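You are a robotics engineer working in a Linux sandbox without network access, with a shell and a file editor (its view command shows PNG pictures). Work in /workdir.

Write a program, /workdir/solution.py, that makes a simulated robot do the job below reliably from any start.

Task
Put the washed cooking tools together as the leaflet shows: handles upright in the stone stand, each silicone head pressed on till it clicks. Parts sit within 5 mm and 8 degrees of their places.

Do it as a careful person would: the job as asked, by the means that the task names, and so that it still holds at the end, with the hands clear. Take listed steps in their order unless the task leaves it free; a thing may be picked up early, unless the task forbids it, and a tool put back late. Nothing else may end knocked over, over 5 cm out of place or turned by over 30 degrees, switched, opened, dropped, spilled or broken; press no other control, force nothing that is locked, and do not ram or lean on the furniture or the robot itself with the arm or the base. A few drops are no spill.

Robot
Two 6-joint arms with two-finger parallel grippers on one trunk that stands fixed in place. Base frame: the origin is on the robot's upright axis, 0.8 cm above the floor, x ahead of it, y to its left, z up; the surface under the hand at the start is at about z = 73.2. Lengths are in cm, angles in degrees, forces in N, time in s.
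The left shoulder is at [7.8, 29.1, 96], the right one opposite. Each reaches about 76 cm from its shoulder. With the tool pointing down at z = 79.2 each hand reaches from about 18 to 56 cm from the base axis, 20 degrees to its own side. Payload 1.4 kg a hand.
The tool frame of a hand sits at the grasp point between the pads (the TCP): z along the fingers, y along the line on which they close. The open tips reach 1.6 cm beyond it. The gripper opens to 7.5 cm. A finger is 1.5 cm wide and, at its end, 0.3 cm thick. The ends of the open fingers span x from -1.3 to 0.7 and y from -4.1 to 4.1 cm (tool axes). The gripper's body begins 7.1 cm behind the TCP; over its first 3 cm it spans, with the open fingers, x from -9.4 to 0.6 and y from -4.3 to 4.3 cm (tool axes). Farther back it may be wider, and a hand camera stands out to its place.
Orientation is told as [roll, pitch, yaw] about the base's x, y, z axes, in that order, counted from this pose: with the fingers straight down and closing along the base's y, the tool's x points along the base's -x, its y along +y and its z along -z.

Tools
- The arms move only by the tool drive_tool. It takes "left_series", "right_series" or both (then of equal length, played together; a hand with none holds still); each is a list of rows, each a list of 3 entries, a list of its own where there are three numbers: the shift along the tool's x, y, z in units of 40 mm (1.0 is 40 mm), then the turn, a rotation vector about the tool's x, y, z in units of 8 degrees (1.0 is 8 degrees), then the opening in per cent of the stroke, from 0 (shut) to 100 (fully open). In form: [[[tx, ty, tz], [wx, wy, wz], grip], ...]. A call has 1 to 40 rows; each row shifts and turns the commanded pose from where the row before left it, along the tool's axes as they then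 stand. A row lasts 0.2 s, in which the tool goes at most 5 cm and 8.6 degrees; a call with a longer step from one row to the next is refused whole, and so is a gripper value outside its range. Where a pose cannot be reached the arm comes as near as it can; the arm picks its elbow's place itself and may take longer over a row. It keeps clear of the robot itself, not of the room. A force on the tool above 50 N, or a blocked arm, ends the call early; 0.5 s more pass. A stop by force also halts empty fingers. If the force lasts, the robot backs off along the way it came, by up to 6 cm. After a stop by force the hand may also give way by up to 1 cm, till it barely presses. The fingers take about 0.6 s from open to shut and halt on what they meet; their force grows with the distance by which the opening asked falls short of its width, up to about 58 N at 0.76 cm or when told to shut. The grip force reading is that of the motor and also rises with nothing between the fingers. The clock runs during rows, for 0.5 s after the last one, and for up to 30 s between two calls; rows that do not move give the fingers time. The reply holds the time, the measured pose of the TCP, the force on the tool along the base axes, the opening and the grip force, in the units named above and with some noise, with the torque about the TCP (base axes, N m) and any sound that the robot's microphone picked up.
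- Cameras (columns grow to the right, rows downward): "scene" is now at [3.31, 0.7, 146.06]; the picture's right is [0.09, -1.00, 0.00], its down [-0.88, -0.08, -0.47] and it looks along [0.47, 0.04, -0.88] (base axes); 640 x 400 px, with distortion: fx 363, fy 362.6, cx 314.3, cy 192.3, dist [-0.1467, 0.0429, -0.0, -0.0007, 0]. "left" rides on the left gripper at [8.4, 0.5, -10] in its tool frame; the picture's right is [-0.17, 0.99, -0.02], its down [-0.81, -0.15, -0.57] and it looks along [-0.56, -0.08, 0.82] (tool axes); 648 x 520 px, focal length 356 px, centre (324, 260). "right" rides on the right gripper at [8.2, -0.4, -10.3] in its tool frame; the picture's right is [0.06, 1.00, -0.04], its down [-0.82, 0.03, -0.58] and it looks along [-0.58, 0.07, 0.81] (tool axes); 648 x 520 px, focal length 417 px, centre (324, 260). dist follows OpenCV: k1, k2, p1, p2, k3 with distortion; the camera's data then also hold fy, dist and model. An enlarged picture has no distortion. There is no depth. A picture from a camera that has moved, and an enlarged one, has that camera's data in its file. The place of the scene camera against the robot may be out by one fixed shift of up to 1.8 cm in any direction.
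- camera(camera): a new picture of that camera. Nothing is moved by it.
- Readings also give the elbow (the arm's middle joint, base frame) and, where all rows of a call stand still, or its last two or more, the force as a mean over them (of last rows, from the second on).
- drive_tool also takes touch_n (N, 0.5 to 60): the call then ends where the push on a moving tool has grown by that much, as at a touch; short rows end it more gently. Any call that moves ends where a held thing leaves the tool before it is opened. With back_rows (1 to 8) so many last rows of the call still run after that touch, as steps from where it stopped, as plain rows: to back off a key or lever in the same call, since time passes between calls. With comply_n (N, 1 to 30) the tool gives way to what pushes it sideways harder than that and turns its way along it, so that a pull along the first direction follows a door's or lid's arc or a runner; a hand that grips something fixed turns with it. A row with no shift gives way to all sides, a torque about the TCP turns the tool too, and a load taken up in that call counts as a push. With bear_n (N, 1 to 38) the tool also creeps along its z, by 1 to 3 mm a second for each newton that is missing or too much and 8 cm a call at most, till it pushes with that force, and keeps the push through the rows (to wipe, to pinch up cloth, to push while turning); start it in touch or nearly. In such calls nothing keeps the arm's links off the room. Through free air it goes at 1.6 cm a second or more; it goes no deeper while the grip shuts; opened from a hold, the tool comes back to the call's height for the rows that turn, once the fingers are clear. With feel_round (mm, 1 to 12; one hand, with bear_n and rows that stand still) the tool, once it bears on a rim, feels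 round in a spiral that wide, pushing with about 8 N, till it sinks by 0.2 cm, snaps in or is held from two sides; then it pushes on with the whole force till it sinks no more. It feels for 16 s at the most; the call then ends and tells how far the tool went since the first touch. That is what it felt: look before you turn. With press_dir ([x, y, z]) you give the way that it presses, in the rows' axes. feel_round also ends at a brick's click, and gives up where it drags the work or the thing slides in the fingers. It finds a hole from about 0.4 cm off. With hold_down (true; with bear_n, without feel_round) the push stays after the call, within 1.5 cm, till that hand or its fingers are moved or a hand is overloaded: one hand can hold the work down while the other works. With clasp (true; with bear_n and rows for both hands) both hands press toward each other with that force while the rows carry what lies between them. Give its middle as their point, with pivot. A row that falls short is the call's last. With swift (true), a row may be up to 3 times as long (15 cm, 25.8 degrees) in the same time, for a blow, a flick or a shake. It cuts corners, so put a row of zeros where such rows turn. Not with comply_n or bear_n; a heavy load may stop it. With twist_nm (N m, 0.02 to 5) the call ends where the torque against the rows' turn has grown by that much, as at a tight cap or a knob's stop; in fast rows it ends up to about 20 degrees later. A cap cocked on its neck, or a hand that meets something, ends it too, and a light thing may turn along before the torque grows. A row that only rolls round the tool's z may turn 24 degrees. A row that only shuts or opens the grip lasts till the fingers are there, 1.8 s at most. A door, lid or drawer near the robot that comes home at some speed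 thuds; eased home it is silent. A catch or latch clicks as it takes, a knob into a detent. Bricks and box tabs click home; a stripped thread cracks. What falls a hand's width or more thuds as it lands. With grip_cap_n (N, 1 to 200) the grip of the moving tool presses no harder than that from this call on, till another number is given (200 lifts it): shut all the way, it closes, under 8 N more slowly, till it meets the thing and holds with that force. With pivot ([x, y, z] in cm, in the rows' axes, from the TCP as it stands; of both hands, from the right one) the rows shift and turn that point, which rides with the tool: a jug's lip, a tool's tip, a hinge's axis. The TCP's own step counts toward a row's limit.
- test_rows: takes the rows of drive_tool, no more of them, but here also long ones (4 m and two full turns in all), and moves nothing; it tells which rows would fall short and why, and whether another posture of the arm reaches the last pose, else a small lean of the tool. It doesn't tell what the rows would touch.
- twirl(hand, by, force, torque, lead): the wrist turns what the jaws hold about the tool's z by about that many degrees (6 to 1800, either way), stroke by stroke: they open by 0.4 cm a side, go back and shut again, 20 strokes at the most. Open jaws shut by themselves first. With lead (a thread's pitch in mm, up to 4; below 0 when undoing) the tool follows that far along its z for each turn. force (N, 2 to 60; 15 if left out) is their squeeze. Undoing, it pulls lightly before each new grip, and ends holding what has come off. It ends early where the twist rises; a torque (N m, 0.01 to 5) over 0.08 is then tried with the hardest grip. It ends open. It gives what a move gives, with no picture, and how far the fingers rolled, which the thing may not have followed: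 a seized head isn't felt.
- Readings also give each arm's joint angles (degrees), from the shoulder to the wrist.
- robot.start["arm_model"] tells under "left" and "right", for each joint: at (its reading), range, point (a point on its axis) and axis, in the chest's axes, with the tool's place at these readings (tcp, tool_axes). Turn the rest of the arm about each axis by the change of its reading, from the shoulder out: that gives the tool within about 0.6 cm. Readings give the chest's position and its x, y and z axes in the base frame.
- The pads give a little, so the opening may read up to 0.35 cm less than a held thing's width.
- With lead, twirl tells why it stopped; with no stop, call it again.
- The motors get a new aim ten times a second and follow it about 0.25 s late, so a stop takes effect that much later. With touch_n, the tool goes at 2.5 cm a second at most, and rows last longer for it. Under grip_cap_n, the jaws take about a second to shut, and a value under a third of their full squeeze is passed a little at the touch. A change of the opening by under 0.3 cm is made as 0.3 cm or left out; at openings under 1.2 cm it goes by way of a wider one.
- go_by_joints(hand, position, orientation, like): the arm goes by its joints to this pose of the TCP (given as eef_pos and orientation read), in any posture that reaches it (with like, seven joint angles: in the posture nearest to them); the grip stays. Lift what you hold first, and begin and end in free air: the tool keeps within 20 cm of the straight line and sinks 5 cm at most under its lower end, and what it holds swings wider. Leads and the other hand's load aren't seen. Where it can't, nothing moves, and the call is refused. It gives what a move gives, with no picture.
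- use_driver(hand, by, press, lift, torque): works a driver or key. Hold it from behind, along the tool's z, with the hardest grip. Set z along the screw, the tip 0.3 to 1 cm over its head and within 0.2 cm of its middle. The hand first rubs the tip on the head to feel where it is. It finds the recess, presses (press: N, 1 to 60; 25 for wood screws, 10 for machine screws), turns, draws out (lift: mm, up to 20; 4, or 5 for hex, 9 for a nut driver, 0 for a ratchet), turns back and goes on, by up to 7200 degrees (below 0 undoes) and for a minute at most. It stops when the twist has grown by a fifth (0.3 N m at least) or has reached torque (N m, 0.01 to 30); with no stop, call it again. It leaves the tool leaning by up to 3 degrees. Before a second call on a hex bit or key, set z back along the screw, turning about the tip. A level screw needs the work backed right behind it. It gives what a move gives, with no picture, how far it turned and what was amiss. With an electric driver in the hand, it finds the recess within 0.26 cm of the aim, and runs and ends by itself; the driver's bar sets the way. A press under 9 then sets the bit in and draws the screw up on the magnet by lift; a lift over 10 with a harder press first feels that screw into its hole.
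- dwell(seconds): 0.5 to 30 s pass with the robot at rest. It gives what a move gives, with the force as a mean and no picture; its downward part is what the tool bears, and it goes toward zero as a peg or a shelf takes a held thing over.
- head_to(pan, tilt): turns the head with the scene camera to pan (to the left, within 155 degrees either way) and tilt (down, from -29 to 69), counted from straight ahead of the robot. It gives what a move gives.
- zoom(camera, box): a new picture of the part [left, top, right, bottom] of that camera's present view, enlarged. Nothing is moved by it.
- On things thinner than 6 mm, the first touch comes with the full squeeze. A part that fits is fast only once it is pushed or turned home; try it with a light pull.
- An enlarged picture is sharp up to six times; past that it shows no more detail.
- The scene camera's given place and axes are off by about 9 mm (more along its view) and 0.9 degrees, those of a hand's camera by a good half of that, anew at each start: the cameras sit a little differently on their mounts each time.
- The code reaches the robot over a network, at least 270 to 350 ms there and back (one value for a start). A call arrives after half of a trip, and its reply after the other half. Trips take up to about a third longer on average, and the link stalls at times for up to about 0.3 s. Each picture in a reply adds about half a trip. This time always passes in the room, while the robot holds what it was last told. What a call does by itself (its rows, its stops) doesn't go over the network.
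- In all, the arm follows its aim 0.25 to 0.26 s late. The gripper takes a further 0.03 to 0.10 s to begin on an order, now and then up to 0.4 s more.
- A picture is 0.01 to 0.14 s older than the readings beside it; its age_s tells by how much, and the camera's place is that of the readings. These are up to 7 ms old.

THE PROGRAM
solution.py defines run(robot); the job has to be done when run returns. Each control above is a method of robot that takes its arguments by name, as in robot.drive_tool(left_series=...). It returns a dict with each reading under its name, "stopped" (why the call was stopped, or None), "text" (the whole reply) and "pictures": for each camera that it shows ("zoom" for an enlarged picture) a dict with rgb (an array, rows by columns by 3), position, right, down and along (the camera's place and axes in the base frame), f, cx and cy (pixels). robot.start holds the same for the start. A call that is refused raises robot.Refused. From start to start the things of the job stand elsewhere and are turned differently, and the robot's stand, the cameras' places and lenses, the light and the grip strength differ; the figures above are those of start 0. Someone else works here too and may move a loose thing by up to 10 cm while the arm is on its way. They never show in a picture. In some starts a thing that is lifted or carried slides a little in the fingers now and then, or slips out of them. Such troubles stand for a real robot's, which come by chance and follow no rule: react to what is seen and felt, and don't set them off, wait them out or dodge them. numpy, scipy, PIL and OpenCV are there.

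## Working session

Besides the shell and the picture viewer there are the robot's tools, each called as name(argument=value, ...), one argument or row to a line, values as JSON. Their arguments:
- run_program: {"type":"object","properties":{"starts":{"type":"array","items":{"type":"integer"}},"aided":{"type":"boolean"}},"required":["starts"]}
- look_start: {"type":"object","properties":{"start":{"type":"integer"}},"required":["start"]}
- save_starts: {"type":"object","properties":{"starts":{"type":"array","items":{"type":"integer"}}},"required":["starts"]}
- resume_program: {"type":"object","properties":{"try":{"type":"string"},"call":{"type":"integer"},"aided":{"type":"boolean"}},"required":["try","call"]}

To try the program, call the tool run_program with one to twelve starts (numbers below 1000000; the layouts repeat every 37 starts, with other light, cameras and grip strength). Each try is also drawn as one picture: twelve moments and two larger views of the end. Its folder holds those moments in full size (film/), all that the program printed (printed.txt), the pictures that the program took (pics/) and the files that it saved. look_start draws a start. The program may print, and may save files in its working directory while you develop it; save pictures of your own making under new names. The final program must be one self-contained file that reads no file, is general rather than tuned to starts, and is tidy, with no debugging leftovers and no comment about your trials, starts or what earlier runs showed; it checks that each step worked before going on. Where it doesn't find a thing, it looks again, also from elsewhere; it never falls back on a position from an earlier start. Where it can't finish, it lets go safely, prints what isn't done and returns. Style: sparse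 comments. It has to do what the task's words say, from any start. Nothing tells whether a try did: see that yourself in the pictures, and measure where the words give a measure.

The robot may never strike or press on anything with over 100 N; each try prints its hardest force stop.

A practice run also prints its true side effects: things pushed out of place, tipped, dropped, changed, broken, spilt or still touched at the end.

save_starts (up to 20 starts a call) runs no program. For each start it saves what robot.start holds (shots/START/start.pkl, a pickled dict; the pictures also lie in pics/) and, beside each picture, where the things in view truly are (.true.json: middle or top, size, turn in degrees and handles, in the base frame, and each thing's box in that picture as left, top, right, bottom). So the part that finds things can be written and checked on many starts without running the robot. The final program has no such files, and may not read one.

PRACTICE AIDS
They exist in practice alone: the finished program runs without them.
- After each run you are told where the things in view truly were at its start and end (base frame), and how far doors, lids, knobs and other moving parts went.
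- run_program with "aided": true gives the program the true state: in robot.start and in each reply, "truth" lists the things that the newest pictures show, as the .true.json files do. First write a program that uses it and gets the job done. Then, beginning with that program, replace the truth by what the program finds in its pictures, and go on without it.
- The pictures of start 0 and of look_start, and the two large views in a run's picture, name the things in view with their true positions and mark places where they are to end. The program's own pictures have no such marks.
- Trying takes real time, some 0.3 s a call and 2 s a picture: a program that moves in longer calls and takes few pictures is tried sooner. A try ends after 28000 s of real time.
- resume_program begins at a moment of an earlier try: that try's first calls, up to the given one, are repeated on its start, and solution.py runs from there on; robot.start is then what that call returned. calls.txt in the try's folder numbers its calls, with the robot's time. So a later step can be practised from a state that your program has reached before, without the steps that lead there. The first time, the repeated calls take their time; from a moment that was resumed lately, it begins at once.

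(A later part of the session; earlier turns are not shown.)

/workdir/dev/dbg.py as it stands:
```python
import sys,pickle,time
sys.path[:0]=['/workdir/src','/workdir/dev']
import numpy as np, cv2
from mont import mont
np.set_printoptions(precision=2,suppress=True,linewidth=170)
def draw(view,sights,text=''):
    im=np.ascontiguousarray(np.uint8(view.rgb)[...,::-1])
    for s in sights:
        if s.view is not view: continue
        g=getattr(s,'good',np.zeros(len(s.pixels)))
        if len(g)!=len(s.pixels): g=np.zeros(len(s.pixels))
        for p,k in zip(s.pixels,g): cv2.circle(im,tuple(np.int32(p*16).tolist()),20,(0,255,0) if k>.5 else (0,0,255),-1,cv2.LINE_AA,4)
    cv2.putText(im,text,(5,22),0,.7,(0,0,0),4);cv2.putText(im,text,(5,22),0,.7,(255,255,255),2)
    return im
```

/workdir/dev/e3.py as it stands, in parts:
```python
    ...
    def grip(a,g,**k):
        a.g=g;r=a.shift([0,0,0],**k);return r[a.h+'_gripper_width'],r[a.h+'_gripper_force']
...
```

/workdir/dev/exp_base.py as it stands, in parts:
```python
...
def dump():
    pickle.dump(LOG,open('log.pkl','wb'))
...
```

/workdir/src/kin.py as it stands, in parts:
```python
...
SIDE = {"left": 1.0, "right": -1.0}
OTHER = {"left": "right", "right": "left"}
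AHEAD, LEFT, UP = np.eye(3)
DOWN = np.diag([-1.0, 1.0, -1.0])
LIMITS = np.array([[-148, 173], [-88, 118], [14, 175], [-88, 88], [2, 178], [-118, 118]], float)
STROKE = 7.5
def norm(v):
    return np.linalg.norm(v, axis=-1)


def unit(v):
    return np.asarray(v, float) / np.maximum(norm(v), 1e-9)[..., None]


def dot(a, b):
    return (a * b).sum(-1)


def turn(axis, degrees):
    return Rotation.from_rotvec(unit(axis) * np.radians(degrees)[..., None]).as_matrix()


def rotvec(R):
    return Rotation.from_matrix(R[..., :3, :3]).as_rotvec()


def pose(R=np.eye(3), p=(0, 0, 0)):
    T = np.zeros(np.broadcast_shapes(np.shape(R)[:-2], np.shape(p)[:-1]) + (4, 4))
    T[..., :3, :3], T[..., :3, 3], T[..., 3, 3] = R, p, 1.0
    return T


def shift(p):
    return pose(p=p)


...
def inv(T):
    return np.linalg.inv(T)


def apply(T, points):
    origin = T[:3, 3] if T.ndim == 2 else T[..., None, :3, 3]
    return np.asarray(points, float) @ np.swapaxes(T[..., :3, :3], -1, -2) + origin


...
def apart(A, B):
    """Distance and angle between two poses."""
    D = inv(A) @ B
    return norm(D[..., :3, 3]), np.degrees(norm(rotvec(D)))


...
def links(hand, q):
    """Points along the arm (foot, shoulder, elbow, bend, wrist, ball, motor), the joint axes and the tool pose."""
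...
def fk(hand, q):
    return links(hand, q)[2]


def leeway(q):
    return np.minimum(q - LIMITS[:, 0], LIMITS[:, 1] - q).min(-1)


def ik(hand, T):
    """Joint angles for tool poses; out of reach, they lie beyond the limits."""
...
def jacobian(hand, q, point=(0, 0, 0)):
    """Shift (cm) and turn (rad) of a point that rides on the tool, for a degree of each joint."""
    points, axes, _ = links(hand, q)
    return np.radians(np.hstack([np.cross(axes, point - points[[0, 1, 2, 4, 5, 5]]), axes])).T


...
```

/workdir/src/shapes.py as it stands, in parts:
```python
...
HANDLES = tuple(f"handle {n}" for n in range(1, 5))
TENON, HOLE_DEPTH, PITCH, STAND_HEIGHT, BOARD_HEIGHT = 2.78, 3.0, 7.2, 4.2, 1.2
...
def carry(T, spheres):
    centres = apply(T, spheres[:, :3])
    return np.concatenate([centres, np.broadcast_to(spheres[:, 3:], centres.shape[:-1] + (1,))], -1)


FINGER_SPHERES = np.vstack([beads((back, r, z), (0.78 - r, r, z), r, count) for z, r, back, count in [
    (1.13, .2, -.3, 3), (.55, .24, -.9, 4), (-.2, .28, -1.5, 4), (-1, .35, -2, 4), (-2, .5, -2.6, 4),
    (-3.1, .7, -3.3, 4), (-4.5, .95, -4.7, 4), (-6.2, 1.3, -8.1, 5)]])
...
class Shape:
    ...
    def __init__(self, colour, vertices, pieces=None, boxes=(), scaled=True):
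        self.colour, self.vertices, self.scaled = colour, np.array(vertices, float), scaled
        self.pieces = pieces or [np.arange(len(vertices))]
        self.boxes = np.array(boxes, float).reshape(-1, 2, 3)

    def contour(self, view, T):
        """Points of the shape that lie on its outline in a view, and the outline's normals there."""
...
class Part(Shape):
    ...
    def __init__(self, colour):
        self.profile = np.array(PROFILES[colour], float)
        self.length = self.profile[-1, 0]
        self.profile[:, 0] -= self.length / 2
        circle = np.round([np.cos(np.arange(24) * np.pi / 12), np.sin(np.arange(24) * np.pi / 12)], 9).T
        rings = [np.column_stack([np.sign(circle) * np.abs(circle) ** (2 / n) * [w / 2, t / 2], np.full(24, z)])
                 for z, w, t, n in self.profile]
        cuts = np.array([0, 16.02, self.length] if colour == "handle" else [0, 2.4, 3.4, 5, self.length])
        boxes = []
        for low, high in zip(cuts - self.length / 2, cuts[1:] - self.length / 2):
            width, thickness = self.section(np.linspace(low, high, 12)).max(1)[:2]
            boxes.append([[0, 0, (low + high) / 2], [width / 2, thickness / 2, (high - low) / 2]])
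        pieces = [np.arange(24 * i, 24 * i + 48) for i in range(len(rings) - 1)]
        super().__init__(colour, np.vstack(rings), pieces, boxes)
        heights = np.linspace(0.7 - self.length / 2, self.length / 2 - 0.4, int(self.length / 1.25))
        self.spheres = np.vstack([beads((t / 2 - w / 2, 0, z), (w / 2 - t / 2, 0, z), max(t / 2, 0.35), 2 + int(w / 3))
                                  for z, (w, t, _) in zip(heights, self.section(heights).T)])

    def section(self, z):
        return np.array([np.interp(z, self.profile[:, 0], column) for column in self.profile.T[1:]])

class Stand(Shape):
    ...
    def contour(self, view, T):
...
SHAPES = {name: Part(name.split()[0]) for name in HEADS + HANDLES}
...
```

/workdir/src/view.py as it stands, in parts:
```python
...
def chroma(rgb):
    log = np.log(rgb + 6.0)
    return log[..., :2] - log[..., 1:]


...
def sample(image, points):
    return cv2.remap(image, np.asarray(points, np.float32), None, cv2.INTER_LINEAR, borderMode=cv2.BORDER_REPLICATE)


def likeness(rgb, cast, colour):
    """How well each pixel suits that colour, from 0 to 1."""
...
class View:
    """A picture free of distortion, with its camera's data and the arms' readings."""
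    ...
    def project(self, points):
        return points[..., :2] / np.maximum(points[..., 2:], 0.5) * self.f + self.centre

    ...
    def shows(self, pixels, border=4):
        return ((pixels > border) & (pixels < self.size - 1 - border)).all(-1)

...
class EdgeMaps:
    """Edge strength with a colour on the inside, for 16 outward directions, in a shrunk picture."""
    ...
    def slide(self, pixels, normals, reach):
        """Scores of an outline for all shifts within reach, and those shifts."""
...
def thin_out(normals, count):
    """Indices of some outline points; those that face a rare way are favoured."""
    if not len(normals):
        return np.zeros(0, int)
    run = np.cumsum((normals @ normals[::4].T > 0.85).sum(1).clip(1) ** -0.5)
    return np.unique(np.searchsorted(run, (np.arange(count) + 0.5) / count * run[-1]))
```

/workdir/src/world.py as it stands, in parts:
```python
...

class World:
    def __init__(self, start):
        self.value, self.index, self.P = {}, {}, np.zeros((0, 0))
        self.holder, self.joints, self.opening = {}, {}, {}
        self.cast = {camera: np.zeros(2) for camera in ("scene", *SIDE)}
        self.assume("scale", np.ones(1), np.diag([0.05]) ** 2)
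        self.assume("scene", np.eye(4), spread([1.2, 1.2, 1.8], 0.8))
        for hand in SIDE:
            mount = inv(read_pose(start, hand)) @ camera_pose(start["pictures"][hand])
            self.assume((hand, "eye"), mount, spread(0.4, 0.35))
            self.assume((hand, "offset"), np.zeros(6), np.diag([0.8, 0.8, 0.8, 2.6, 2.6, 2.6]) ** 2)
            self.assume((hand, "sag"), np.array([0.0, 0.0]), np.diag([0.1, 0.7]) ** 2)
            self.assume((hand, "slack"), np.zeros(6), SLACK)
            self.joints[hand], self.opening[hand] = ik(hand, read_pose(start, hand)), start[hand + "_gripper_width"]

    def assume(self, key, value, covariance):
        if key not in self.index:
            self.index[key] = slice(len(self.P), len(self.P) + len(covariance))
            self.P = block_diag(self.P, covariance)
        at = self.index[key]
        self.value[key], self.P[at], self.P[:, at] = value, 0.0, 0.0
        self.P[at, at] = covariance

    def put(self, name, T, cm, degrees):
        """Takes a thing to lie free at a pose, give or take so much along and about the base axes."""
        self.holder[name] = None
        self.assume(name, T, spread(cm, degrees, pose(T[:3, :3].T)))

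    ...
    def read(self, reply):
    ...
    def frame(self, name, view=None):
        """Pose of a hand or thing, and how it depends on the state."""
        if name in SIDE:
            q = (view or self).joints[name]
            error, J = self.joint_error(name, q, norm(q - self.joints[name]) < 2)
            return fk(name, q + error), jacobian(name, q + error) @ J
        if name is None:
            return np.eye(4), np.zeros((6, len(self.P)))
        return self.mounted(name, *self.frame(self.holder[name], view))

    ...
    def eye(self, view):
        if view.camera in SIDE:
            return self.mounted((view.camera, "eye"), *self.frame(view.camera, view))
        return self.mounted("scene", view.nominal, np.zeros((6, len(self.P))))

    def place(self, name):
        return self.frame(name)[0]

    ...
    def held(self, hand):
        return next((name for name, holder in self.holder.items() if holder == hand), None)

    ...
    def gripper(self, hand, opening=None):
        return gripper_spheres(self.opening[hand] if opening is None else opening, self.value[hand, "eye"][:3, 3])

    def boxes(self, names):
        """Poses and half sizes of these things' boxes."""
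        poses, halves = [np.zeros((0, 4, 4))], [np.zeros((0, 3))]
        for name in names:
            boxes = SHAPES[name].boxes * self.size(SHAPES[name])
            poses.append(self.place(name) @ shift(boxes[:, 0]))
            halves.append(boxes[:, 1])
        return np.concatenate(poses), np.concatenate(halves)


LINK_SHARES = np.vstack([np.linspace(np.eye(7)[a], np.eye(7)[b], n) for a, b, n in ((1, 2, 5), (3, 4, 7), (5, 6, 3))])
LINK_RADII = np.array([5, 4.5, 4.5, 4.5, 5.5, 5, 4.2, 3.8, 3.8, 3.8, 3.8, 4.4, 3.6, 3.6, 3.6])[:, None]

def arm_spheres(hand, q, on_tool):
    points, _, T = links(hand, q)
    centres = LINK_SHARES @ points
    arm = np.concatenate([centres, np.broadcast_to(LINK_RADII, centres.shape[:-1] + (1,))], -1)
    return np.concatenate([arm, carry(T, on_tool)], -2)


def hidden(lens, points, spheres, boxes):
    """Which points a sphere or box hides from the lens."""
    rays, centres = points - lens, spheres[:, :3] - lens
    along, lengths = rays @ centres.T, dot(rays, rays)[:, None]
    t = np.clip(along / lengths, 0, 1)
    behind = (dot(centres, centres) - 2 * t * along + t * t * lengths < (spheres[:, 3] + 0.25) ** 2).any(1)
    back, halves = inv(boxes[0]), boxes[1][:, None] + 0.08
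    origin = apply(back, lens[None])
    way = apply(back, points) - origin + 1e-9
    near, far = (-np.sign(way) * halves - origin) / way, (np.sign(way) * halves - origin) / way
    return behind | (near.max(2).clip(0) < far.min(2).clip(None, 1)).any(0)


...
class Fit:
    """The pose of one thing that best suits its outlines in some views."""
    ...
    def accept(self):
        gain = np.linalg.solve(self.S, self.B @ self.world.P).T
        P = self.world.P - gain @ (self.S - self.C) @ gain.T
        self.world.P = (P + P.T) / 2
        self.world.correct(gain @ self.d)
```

```bash
cd /workdir && python - <<'E'
p='src/world.py';s=open(p).read()
s=s.replace("""np.diag([0.8, 0.8, 0.8, 2.6, 2.6, 2.6]) ** 2)
            self.assume((hand, "sag"), np.array([0.0, 0.0]), np.diag([0.1, 0.7]) ** 2)
""","""np.diag([0.7, 0.7, 0.7, 2.3, 2.3, 2.8]) ** 2)
            self.assume((hand, "base"), np.zeros(3), np.eye(3))
            self.assume((hand, "sag"), np.array([0.035, 0.08]), np.diag([0.04, 0.25]) ** 2)
""")
s=s.replace("""            return fk(name, q + error), jacobian(name, q + error) @ J
""","""            J = jacobian(name, q + error, -self.value[name, "base"]) @ J
            J[:3, self.index[name, "base"]] = np.eye(3)
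            return shift(self.value[name, "base"]) @ fk(name, q + error), J
""")
s=s.replace("""    def boxes(self, names):""","""    def reach(self, hand, T):
        \"\"\"Joint readings at which the tool truly has these poses, but for sag and slack.\"\"\"
        return ik(hand, shift(-self.value[hand, "base"]) @ T) - self.value[hand, "offset"]

    def spheres(self, hand, q, on_tool):
        points, _, T = links(hand, q + self.value[hand, "offset"])
        centres = LINK_SHARES @ points
        arm = np.concatenate([centres, np.broadcast_to(LINK_RADII, centres.shape[:-1] + (1,))], -1)
        return np.concatenate([arm, carry(T, on_tool)], -2) + np.append(self.value[hand, "base"], 0)

    def boxes(self, names):""")
a=s.index("LINK_SHARES = ");b=s.index("def arm_spheres");c=s.index("def hidden")
consts=s[a:b].strip()
s=s[:a]+s[c:]
s=s.replace("** 2\n\n\nclass World","** 2\n"+consts+"\n\n\nclass World")
s=s.replace("""        self.spheres = np.vstack([
            arm_spheres(hand, ik(hand, world.frame(hand, view)[0]), world.gripper(hand, view.opening[hand])[
                2 * len(FINGER_SPHERES) * (hand == name):-5 if hand == view.camera else None]) for hand in SIDE])
        self.boxes = world.boxes(set(world.holder) - {name, "board", "leaflet"})
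""","""        self.spheres = np.vstack([world.spheres(hand, view.joints[hand], world.gripper(hand, view.opening[hand])[
            2 * len(FINGER_SPHERES) * (hand == name):-5 if hand == view.camera else None]) for hand in SIDE])
        self.boxes = world.boxes(thing for thing in world.holder if thing not in (name, "board", "leaflet"))
""")
open(p,'w').write(s)
E
cat > src/space.py <<'E'
from world import *

# ---- Keeping clear ----

TABLE_GUESS = 73.7
SWING = np.array([0.9, 0.9, 0.8, 0.55, 0.5, 0.3])
RANDOM = np.random.default_rng(0)


class Trouble(Exception):
    pass


def box_gaps(spheres, boxes):
    """Distance of each sphere from the nearest box."""
    back, halves = np.float32(inv(boxes[0])), np.float32(boxes[1])
    centres = np.float32(spheres[..., :3]).reshape(-1, 3).T
    x, y, z = (abs(back[:, i, :3] @ centres + back[:, i, 3:]) - halves[:, i:i + 1] for i in range(3))
    gaps = np.sqrt(x.clip(0) ** 2 + y.clip(0) ** 2 + z.clip(0) ** 2) + np.maximum(np.maximum(x, y), z).clip(None, 0)
    return gaps.min(0, initial=99).reshape(spheres.shape[:-1]) - spheres[..., 3]


def sphere_gap(a, b):
    p, q = a[..., :3], b[..., :3]
    squares = dot(p, p)[..., :, None] + dot(q, q)[..., None, :] - 2 * p @ np.swapaxes(q, -1, -2)
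    return (np.sqrt(squares.clip(0)) - a[..., :, None, 3] - b[..., None, :, 3]).min((-1, -2))


def slab(low, high):
    return shift([(np.add(low, high)) / 2]), np.array([np.subtract(high, low) / 2])


def joined(*boxes):
    return tuple(np.concatenate(column) for column in zip(*boxes))


def surroundings(world, ignore=(), floor=0.0):
    """Boxes of the table (raised by floor), the trunk, the edge of the work area and all that lies about."""
    table, middle = (world.table, world.value["stand"][1, 3]) if "stand" in world.holder else (TABLE_GUESS, 0.0)
    free = [name for name, holder in world.holder.items() if not holder]
    racks = [(pose(p=[world.value[name][:3, 3] - UP * (0.6 * world.scale + 2)]), np.array([[11.0, 8.0, 2.0]]))
             for name in free if name in HANDLES and abs(world.value[name][2, 2]) < 0.04]
    return joined(slab((0, -150, 0), (200, 150, table + floor)), slab((-40, -22, 0), (13, 22, 170)),
                  slab((-40, -45, 0), (16, 45, 90)), slab((-40, -200, 0), (200, min(middle - 68, -55), 200)),
                  world.boxes(name for name in free if name not in ignore), *racks)


def laden(world, hand):
    name = world.held(hand)
    load = [carry(world.value[name], SHAPES[name].spheres * world.scale)] if name else []
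    return np.vstack(load + [world.gripper(hand)])


class Space:
    """Clearance of one arm from some boxes, from itself and, if asked, from the other arm as it stands."""

    def __init__(self, world, hand, boxes, on_tool=None, alone=False):
        self.world, self.hand, self.boxes, other = world, hand, boxes, OTHER[hand]
        self.on_tool = laden(world, hand) if on_tool is None else on_tool
        self.other = None if alone else world.spheres(other, world.joints[other], laden(world, other))

    def gap(self, q):
        spheres = self.world.spheres(self.hand, q, self.on_tool)
        gap = np.minimum(box_gaps(spheres[..., 2:, :], self.boxes).min(-1),
                         sphere_gap(spheres[..., :10, :], spheres[..., len(LINK_RADII):, :]))
        return gap if self.other is None else np.minimum(gap, sphere_gap(spheres, self.other))

    def passes(self, a, b, margin):
        line = np.linspace(a, b, int(norm((b - a) * SWING) / np.clip(margin, 0.7, 2)) + 2)
        return all(self.gap(q).min() >= margin for q in (line[len(line) // 8::len(line) // 4 + 1], line))

    def path(self, goal):
        """Corners of a free way in joint space, by two trees that grow toward each other."""
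        start = self.world.joints[self.hand]
        tightest = self.gap(np.array([start, goal])).min()
        margin = min(2.5, tightest - 0.2 * abs(tightest) - 0.01)
        if self.passes(start, goal, margin):
            return [start, goal]
        low = np.maximum(np.minimum(start, goal) - [30, 35, 35, 70, 70, 70], LIMITS[:, 0] + 9)
        high = np.minimum(np.maximum(start, goal) + [30, 25, 25, 70, 70, 70], LIMITS[:, 1] - 9)
        trees = [[[start]], [[goal]]]

        def nearest(tree, q):
            return tree[norm((np.array([branch[-1] for branch in tree]) - q) * SWING).argmin()]

        for n in range(1500):
            q = RANDOM.uniform(low, high)
            branch = nearest(trees[n % 2], q)
            q = branch[-1] + (q - branch[-1]) * min(1, RANDOM.uniform(4, 25) / norm((q - branch[-1]) * SWING))
            if self.passes(branch[-1], q, margin):
                trees[n % 2].append(branch + [q])
                rest = nearest(trees[1 - n % 2], q)
                if self.passes(q, rest[-1], margin):
                    return self.shortened((branch + [q] + rest[::-1])[::1 - 2 * (n % 2)], margin)
        raise Trouble(f"no free way for the {self.hand} arm")

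    def shortened(self, corners, margin):
        for _ in range(3):
            fine = [q for a, b in zip(corners, corners[1:]) for q in np.linspace(a, b, 4)[1:]]
            corners = corners[:1]
            while fine:
                n = next((n for n in range(len(fine) - 1, 0, -1) if self.passes(corners[-1], fine[n], margin)), 0)
                corners, fine = corners + [fine[n]], fine[n + 1:]
            corners.reverse()
        return corners[::-1]


def viewpoint(world, hand, targets, distances, slopes, cost, floor=7.0, shun=None):
    """Joint angles from which the hand's camera sees the targets; cost(joints, directions) chooses among them."""
    n, middle, other = 4000, targets.mean(0), OTHER[hand]
    azimuth, slope = RANDOM.uniform(0, 360, n), RANDOM.uniform(*slopes, n)
    R = turn(UP, azimuth) @ turn(LEFT, 90 + slope) @ turn(UP, RANDOM.uniform(0, 360, n))
    lenses = pose(R @ turn(AHEAD, -17), middle - R[..., 2] * RANDOM.uniform(*distances, (n, 1)))
    q = world.reach(hand, lenses @ inv(world.value[hand, "eye"]))
    usable = leeway(q) > 10
    q, lenses, ways = q[usable], lenses[usable], R[usable, :, 2]
    space = Space(world, hand, surroundings(world, floor=floor))
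    spheres = world.spheres(other, world.joints[other], world.gripper(other)) if shun is None else shun
    boxes = world.boxes(name for name, holder in world.holder.items() if not holder and name != "board"
                        and box_gaps(np.append(middle, 0)[None], world.boxes([name]))[0] > 1)
    found = []
    for rank, i in enumerate(np.argsort(cost(q, ways))):
        if space.gap(q[i]) > 3 and sphere_gap(world.spheres(hand, q[i], space.on_tool), spheres) > 6:
            found.append((hidden(lenses[i, :3, 3], targets, spheres, boxes).mean() + rank / len(q) / 2, i))
            if len(found) >= 60 or min(found)[0] <= rank / len(q) / 2:
                break
    return q[min(found)[1]] if found else None
E
cat > src/rig.py <<'E'
from space import *

# ---- Moving the arms and taking pictures ----

PARKED = {hand: ik(hand, pose(turn(UP, 20 * side) @ turn(LEFT, -20) @ DOWN, (31, 42 * side, 100)))
          for hand, side in SIDE.items()}


class Rig:
    def __init__(self, robot, world):
        self.robot, self.world, self.reply = robot, world, robot.start
        self.aim = dict(world.joints)
        self.grip = dict(world.opening)
        self.plain = {camera: View(picture, camera, world) for camera, picture in robot.start["pictures"].items()}

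    def drive(self, hand, joints, **options):
        """Plays one row for each set of joint angles; tells why it was stopped, if it was."""
        for first in range(0, len(joints), 40):
            chunk = np.array([self.aim[hand], *joints[first:first + 40]])
            poses = fk(hand, chunk)
            rows = [[(step[:3, 3] / 4).tolist(), (np.degrees(rotvec(step)) / 8).tolist(),
                     float(np.clip(self.grip[hand] / STROKE * 100, 0, 100))] for step in inv(poses[:-1]) @ poses[1:]]
            self.reply = self.robot.drive_tool(**{hand + "_series": rows}, **options)
            self.world.read(self.reply)
            self.aim[hand] = self.world.joints[hand] if self.reply["stopped"] else chunk[-1]
            if self.reply["stopped"]:
                return self.reply["stopped"]
        return None

    def follow(self, hand, joints, pace=1.0, **options):
        """Goes along a chain of joint angles, easing in and out."""
        fine = np.vstack([np.linspace(a, b, 12) for a, b in zip([self.aim[hand], *joints], joints)])
        poses = fk(hand, fine)
        cm, degrees = apart(poses[:-1], poses[1:])
        run = np.r_[0, np.cumsum(np.max([cm / 3.6, degrees / 7.6, abs(np.diff(fine, axis=0)).max(1) / 9], 0) / pace)]
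        steps = next(steps for count in itertools.count(1)
                     if (steps := np.minimum(np.arange(count) + 1, count - np.arange(count)).clip(0, 3) / 3).sum() >= run[-1])
        at = np.cumsum(steps) / steps.sum() * run[-1]
        return self.drive(hand, np.column_stack([np.interp(at, run, column) for column in fine.T]), **options)

    def travel(self, hand, goal, floor=5.0):
        if abs(goal - self.world.joints[hand]).max() < 1.5:
            return
        corners = Space(self.world, hand, surroundings(self.world, floor=floor)).path(goal)
        stopped = self.follow(hand, corners[1:])
        if stopped:
            raise Trouble(f"the {hand} arm was stopped: {stopped}")

    def fingers(self, hand, opening, **options):
        self.grip[hand] = opening
        return self.drive(hand, [self.aim[hand]] * 2, **options)

    def look(self, camera, point=None, radius=None):
        """A new picture: the whole view, or enlarged to that radius about a point."""
        if point is None:
            self.plain[camera] = View(self.robot.camera(camera=camera)["pictures"][camera], camera, self.world)
            return self.plain[camera]
        plain = self.plain[camera]
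        seen = apply(inv(self.lens(camera)), point)
        middle = plain.project(seen)
        if seen[2] < 3 or not plain.shows(middle):
            return None
        half = plain.size * np.clip(radius * plain.f / seen[2] / plain.size[1], 1 / 12, 0.499)
        middle = np.clip(middle, half, plain.size - half)
        reply = self.robot.zoom(camera=camera, box=np.round([*(middle - half), *(middle + half)]).tolist())
        return View(reply["pictures"]["zoom"], camera, self.world)

    def lens(self, camera):
        if camera in SIDE:
            return self.world.place(camera) @ self.world.value[camera, "eye"]
        return self.world.eye(self.plain[camera])[0]
E
cat > src/find.py <<'E'
from rig import *

# ---- Finding things ----

FLAT = turn(AHEAD, 90)


def on_level(world, view, pixels, height):
    lens = world.eye(view)[0]
    rays = view.rays(pixels) @ lens[:3, :3].T
    return lens[:3, 3] + rays * (height - lens[2, 3]) / np.minimum(rays[..., 2:], -0.01)


def best_fit(world, views, name, guesses, cm, degrees, least):
    """Tries each guess and keeps the one that fits best; the thing stays unknown if none is good enough."""
    tried = []
    for guess in guesses:
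        world.put(name, guess, cm, degrees)
        fit = Fit(world, views, name)
        tried.append((fit.quality - 0.002 * fit.surprise, guess, fit))
    if not tried or max(score for score, _, _ in tried) < least:
        world.holder.pop(name, None)
        return None
    _, guess, fit = max(tried, key=lambda trial: trial[0])
    world.put(name, guess, cm, degrees)
    fit.accept()
    return fit


def stand_guesses(world, view):
    """Poses at which four dark spots lie evenly in a row on grey."""
    plain = cv2.morphologyEx(view.rgb, cv2.MORPH_CLOSE, np.ones((int(view.f / 22) | 1,) * 2))
    dark = (view.rgb.mean(2) < 0.6 * plain.mean(2)) & (likeness(plain, chroma(plain) / 2, "grey") > 0.5)
    _, _, stats, centres = cv2.connectedComponentsWithStats(np.uint8(dark))
    spots = on_level(world, view, centres[1:][stats[1:, 4] > (view.f / 140) ** 2], TABLE_GUESS + STAND_HEIGHT)
    rows = []
    for a, b in itertools.combinations(spots, 2):
        if 0.82 < norm(a - b) / (3 * PITCH) < 1.18:
            miss = max(norm(spots - a - (b - a) * share).min() for share in (1 / 3, 2 / 3))
            rows.append((miss, pose(turn(UP, np.degrees(np.arctan2(*(b - a)[1::-1])) % 180 - 180), (a + b) / 2)))
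    return [T for miss, T in sorted(rows, key=lambda row: row[0])[:8] if miss < 0.8]


def balance_white(world, view):
    top = np.array([[x, y, 0] for x in np.linspace(-13, 13, 14) for y in (-2.4, 2.4)]) * world.scale
    pixels = view.project(apply(inv(world.eye(view)[0]) @ world.place("stand"), top))
    world.cast[view.camera][:] = np.median(chroma(sample(view.rgb, pixels[None])[0]), 0) - [0.02, 0.05]


def scan(world, views, name, turns, places, reach):
    """Slides a thing's outline, turned in each way, about each place; gives poses, the best first."""
    shape, found = SHAPES[name], []
    size = np.diag([world.size(shape)] * 3 + [1])
    backs = [inv(world.eye(view)[0]) for view in views]
    seen = np.array([apply(back, places) for back in backs])
    room = np.array([(view.size / 2 - abs(view.project(p) - view.size / 2)).min(1) / view.f * p[:, 2].clip(0)
                     for view, p in zip(views, seen)])
    for n, view in enumerate(views):
        mine = np.flatnonzero((room.argmax(0) == n) & (room[n] > 0))
        if not len(mine):
            continue
        maps = EdgeMaps(view, shape.colour, max(1, round(view.f / np.median(seen[n, mine, 2]) * shape.grain)))
        for i, R in itertools.product(mine, turns):
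            M = backs[n] @ pose(R, places[i]) @ size
            points, normals = shape.contour(view, M)
            few = thin_out(normals, 48)
            if len(few) > 30:
                scores, shifts = maps.slide(view.project(apply(M, points[few])), normals[few], reach * view.f / M[2, 3])
                square = scores.reshape(-1, round(len(scores) ** 0.5))
                peaks = np.flatnonzero((square >= cv2.dilate(square, np.ones((9, 9)))) & (square > 0.15))
                peaks = peaks[np.argsort(-scores[peaks])[:4]]
                spots = on_level(world, view, view.project(seen[n, i]) + shifts[peaks], places[i][2])
                found += [(score, pose(R, spot)) for score, spot in zip(scores[peaks], spots)]
    return sorted(found, key=lambda entry: -entry[0])


def grid(xs, ys, height):
    return np.array([[x, y, height] for x in xs for y in ys], float)
E
cat > dev/harness.py <<'E'
"""Logging / replay wrapper."""
import pickle,time,os,sys,cv2,numpy as np,traceback
def load(path):
    out=[]
    with open(path,'rb') as f:
        while True:
            try: out.append(pickle.load(f))
            except Exception: return out
def unpack(r):
    if 'pictures' not in r: return r
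    r=dict(r);r['pictures']={c:dict(p,rgb=cv2.imdecode(p['rgb'],1)) for c,p in r['pictures'].items()};return r
def pack(r):
    if 'pictures' not in r: return r
    r=dict(r);r['pictures']={c:dict(p,rgb=cv2.imencode('.png',np.ascontiguousarray(p['rgb']))[1]) for c,p in r['pictures'].items()};return r
class End(BaseException): pass
class Refused(Exception): pass
class Logged:
    def __init__(s,robot=None,replay=None,upto=None,out='log.pkl'):
        s.robot=robot;s.old=load(replay) if replay else [];s.n=0;s.warned=False
        if upto is not None: s.old=s.old[:upto+1]
        s.Refused=robot.Refused if robot else Refused
        s.f=open(out,'wb') if robot else None
        s.start=unpack(s.old[0][2]) if s.old else robot.start
        s.truth={};s.last=s.start;s.save('start',{},s.start);s.t0=time.time();s.pics=0
    def save(s,name,k,r):
        if s.f: pickle.dump((name,k,pack(r)),s.f);s.f.flush()
        if 'time_s' in r: s.time=r['time_s']
        if r.get('truth'): s.truth=r['truth']
    def __getattr__(s,name):
        def call(**k):
            s.n+=1;s.pics+=name in('camera','zoom')
            if s.n<len(s.old):
                n,k0,r=s.old[s.n]
                if n!=name or list(k)!=list(k0) or k.get('camera')!=k0.get('camera'): raise End(f'diverged at {s.n}: {name} {list(k)} vs {n} {list(k0)}')
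                r=unpack(r)
            elif s.robot is None: raise End('end of log')
            else: r=getattr(s.robot,name)(**k)
            s.save(name,k,r);s.last=r
            return r
        return call
E
python - <<'E'
p='/workdir/src/shapes.py';s=open(p).read()
s=s.replace("""        self.boxes = np.array(boxes, float).reshape(-1, 2, 3)
""","""        self.boxes = np.array(boxes, float).reshape(-1, 2, 3)
        self.grain = max(0.22, norm(self.vertices).max() / 50)
""")
open(p,'w').write(s)
E
cat > solution.py <<'E'
import sys,time;sys.path[:0]=['/workdir/src','/workdir/dev']
from find import *
from harness import Logged
def run(robot):
    t=time.time();robot=Logged(robot);w=World(robot.start);rig=Rig(robot,w)
    for h in SIDE:
        Fit(w,[rig.plain[h]],h).accept()
    for h in SIDE: rig.travel(h,PARKED[h],14)
    robot.head_to(pan=4,tilt=53);rig.look('scene')
    v=rig.look('scene',[47,0,77],22)
    f=best_fit(w,[v],'stand',stand_guesses(w,v),[1.5,1.5,1.5],[.05,.05,2],.5);balance_white(w,v)
    rig.look('scene',[72,5,87],30)
    for y in (40,-32): rig.look('scene',[46,y,76],17)
    w.put('leaflet',pose(turn(UP,-90)@turn(AHEAD,70),[65,0,87]),1,1)
    S=w.place('stand');out=[]
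    for h in SIDE:
        seen=[]
        for i in range(5):
            q=viewpoint(w,h,apply(S,SHAPES['stand'].holes),(24,36),(40,89),lambda q,d:.35*norm((q-w.joints[h])*SWING)-np.min([norm((q-p)*SWING).clip(0,55) for p in seen]+[0*q[:,0]+99],0),13)
            rig.travel(h,q,13);seen.append(q);v=rig.look(h);f=Fit(w,[v],'stand');out.append(round(float(f.quality),2))
            if f.quality>.5:f.accept()
        seen=[];P=np.array([[46,38,76.]]) if h=='left' else np.array([[46,S[1,3]*.8-29,76.]])
        for i in range(3):
            q=viewpoint(w,h,P,(26,32),(45,75),lambda q,d:.01*norm((q-w.joints[h])*SWING)-np.min([norm(d-p) for p in seen]+[0*q[:,0]+.8],0),13)
            rig.travel(h,q,13);v=rig.look(h);seen.append(unit(P[0]-rig.lens(h)[:3,3]))
        rig.travel(h,PARKED[h],13)
    print(out,robot.time,round(time.time()-t),round(time.process_time()))
E
cat > dev/mock0.py <<'E'
from dbg import *
from find import *
d=pickle.load(open('shots/5/start.pkl','rb'));w=World(d)
print(PARKED)
v=View(d['pictures']['scene'],'scene',w)
f=best_fit(w,[v],'stand',stand_guesses(w,v),[1.5,1.5,1.5],[.05,.05,2],.5);print(f.quality,w.place('stand'))
S=w.place('stand')
for h in SIDE:
  w.joints[h]=PARKED[h];seen=[]
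  for i in range(5):
    t=time.time();q=viewpoint(w,h,apply(S,SHAPES['stand'].holes),(24,36),(40,89),lambda q,d:.35*norm((q-w.joints[h])*SWING)-np.min([norm((q-p)*SWING).clip(0,55) for p in seen]+[0*q[:,0]+99],0),13)
    t1=time.time();p=Space(w,h,surroundings(w,floor=13)).path(q);print(q,len(p),t1-t,time.time()-t1);w.joints[h]=q;seen.append(q)
  w.joints[h]=PARKED[h]
E
python dev/mock0.py
```

```text
{'left': array([-25.98,  -7.58, 106.98,  60.71,  87.96,  -5.62]), 'right': array([-25.98,  -7.58, 106.98,  60.71,  87.96,  -5.62])}
0.9552713387855393 [[ 0.99  0.15 -0.   43.72]
 [-0.15  0.99 -0.   13.05]
 [ 0.    0.    1.   77.65]
 [ 0.    0.    0.    1.  ]]
[ -9.63   8.05 113.48  51.12  53.06   4.06] 2 0.004946231842041016 0.0030846595764160156
[-1.59 42.25 70.36 77.53 59.6  44.18] 2 0.04059481620788574 0.003040313720703125
[   1.3    30.46   77.47   75.41   61.72 -107.71] 3 0.03407430648803711 0.012896060943603516
[  1.45  23.91  89.44  63.95  61.8  -38.36] 2 0.10608124732971191 0.0020682811737060547
[  1.24  23.31 100.4   54.18  63.82 100.76] 2 0.0899350643157959 0.0024797916412353516Traceback (most recent call last):
  File "/workdir/dev/mock0.py", line 12, in <module>
    t1=time.time();p=Space(w,h,surroundings(w,floor=13)).path(q);print(q,len(p),t1-t,time.time()-t1);w.joints[h]=q;seen.append(q)
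                     ~~~~~~~~~~~~~~~~~~~~~~~~~~~~~~~~~~~~~~~~^^^
  File "/workdir/src/space.py", line 75, in path
    tightest = self.gap(np.array([start, goal])).min()
                        ~~~~~~~~^^^^^^^^^^^^^^^
ValueError: setting an array element with a sequence. The requested array has an inhomogeneous shape after 1 dimensions. The detected shape was (2,) + inhomogeneous part.
```

```bash
cd /workdir && python - <<'E'
p='src/space.py';s=open(p).read()
s=s.replace("def viewpoint(world, hand, targets, distances, slopes, cost,","def viewpoint(world, hand, targets, nearest, cost,")
s=s.replace("cost(joints, directions)","cost(joints, lines of sight)").replace("4000, targets","8000, targets")
s=s.replace("RANDOM.uniform(*slopes, n)","RANDOM.uniform(5, 85, n)").replace("RANDOM.uniform(*distances, (n, 1))","RANDOM.uniform(nearest, 50, (n, 1))")
s=s.replace("q, lenses, ways = q[usable], lenses[usable], R[usable, :, 2]","q, lenses = q[usable], lenses[usable]").replace("cost(q, ways)","cost(q, middle - lenses[:, :3, 3])")
open(p,'w').write(s)
for p in ['solution.py','dev/mock0.py']:
    s=open(p).read()
    s=s.replace("(24,36),(40,89),lambda q,d:","22,lambda q,d:norm(d)+60*(unit(d)[:,2]+.7).clip(0)+")
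    s=s.replace("(26,32),(45,75),lambda q,d:","24,lambda q,d:.03*norm(d)+2*(unit(d)[:,2]+.75).clip(0)+").replace("norm(d-p)","norm(unit(d)-p)")
    open(p,'w').write(s)
E
python dev/mock0.py | tail -10
```

```text
 [ 0.    0.    1.   77.65]
 [ 0.    0.    0.    1.  ]]
[ -8.5   12.52 109.05  52.98  53.42   9.59] 2 0.016137123107910156 0.0025277137756347656
[  3.64 -22.85 147.21  21.62  67.53  85.36] 2 0.03835344314575195 0.002943754196166992
[-10.09  10.32 124.93  35.32  48.94 104.85] 2 0.06085848808288574 0.0023527145385742188
[  2.21  28.82  85.04  69.22  65.32 105.62] 2 0.04103565216064453 0.0036745071411132812
[ 2.54 29.41 78.89 72.67 65.2   1.13] 2 0.07000017166137695 0.0021543502807617188
[ 5.53 41.68 69.87 77.73 37.71 15.83] 2 0.0740509033203125 0.0058040618896484375
[ 0.87 36.47 81.24 74.72 28.85 84.4 ] 2 0.12621355056762695 0.0019207000732421875
[  1.98  21.05 105.93  50.22  35.     8.86] 2 0.12456226348876953 0.0022296905517578125
Traceback (most recent call last):
  File "/workdir/dev/mock0.py", line 12, in <module>
    t1=time.time();p=Space(w,h,surroundings(w,floor=13)).path(q);print(q,len(p),t1-t,time.time()-t1);w.joints[h]=q;seen.append(q)
                     ~~~~~~~~~~~~~~~~~~~~~~~~~~~~~~~~~~~~~~~~^^^
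  File "/workdir/src/space.py", line 75, in path
    tightest = self.gap(np.array([start, goal])).min()
                        ~~~~~~~~^^^^^^^^^^^^^^^
ValueError: setting an array element with a sequence. The requested array has an inhomogeneous shape after 1 dimensions. The detected shape was (2,) + inhomogeneous part.
```

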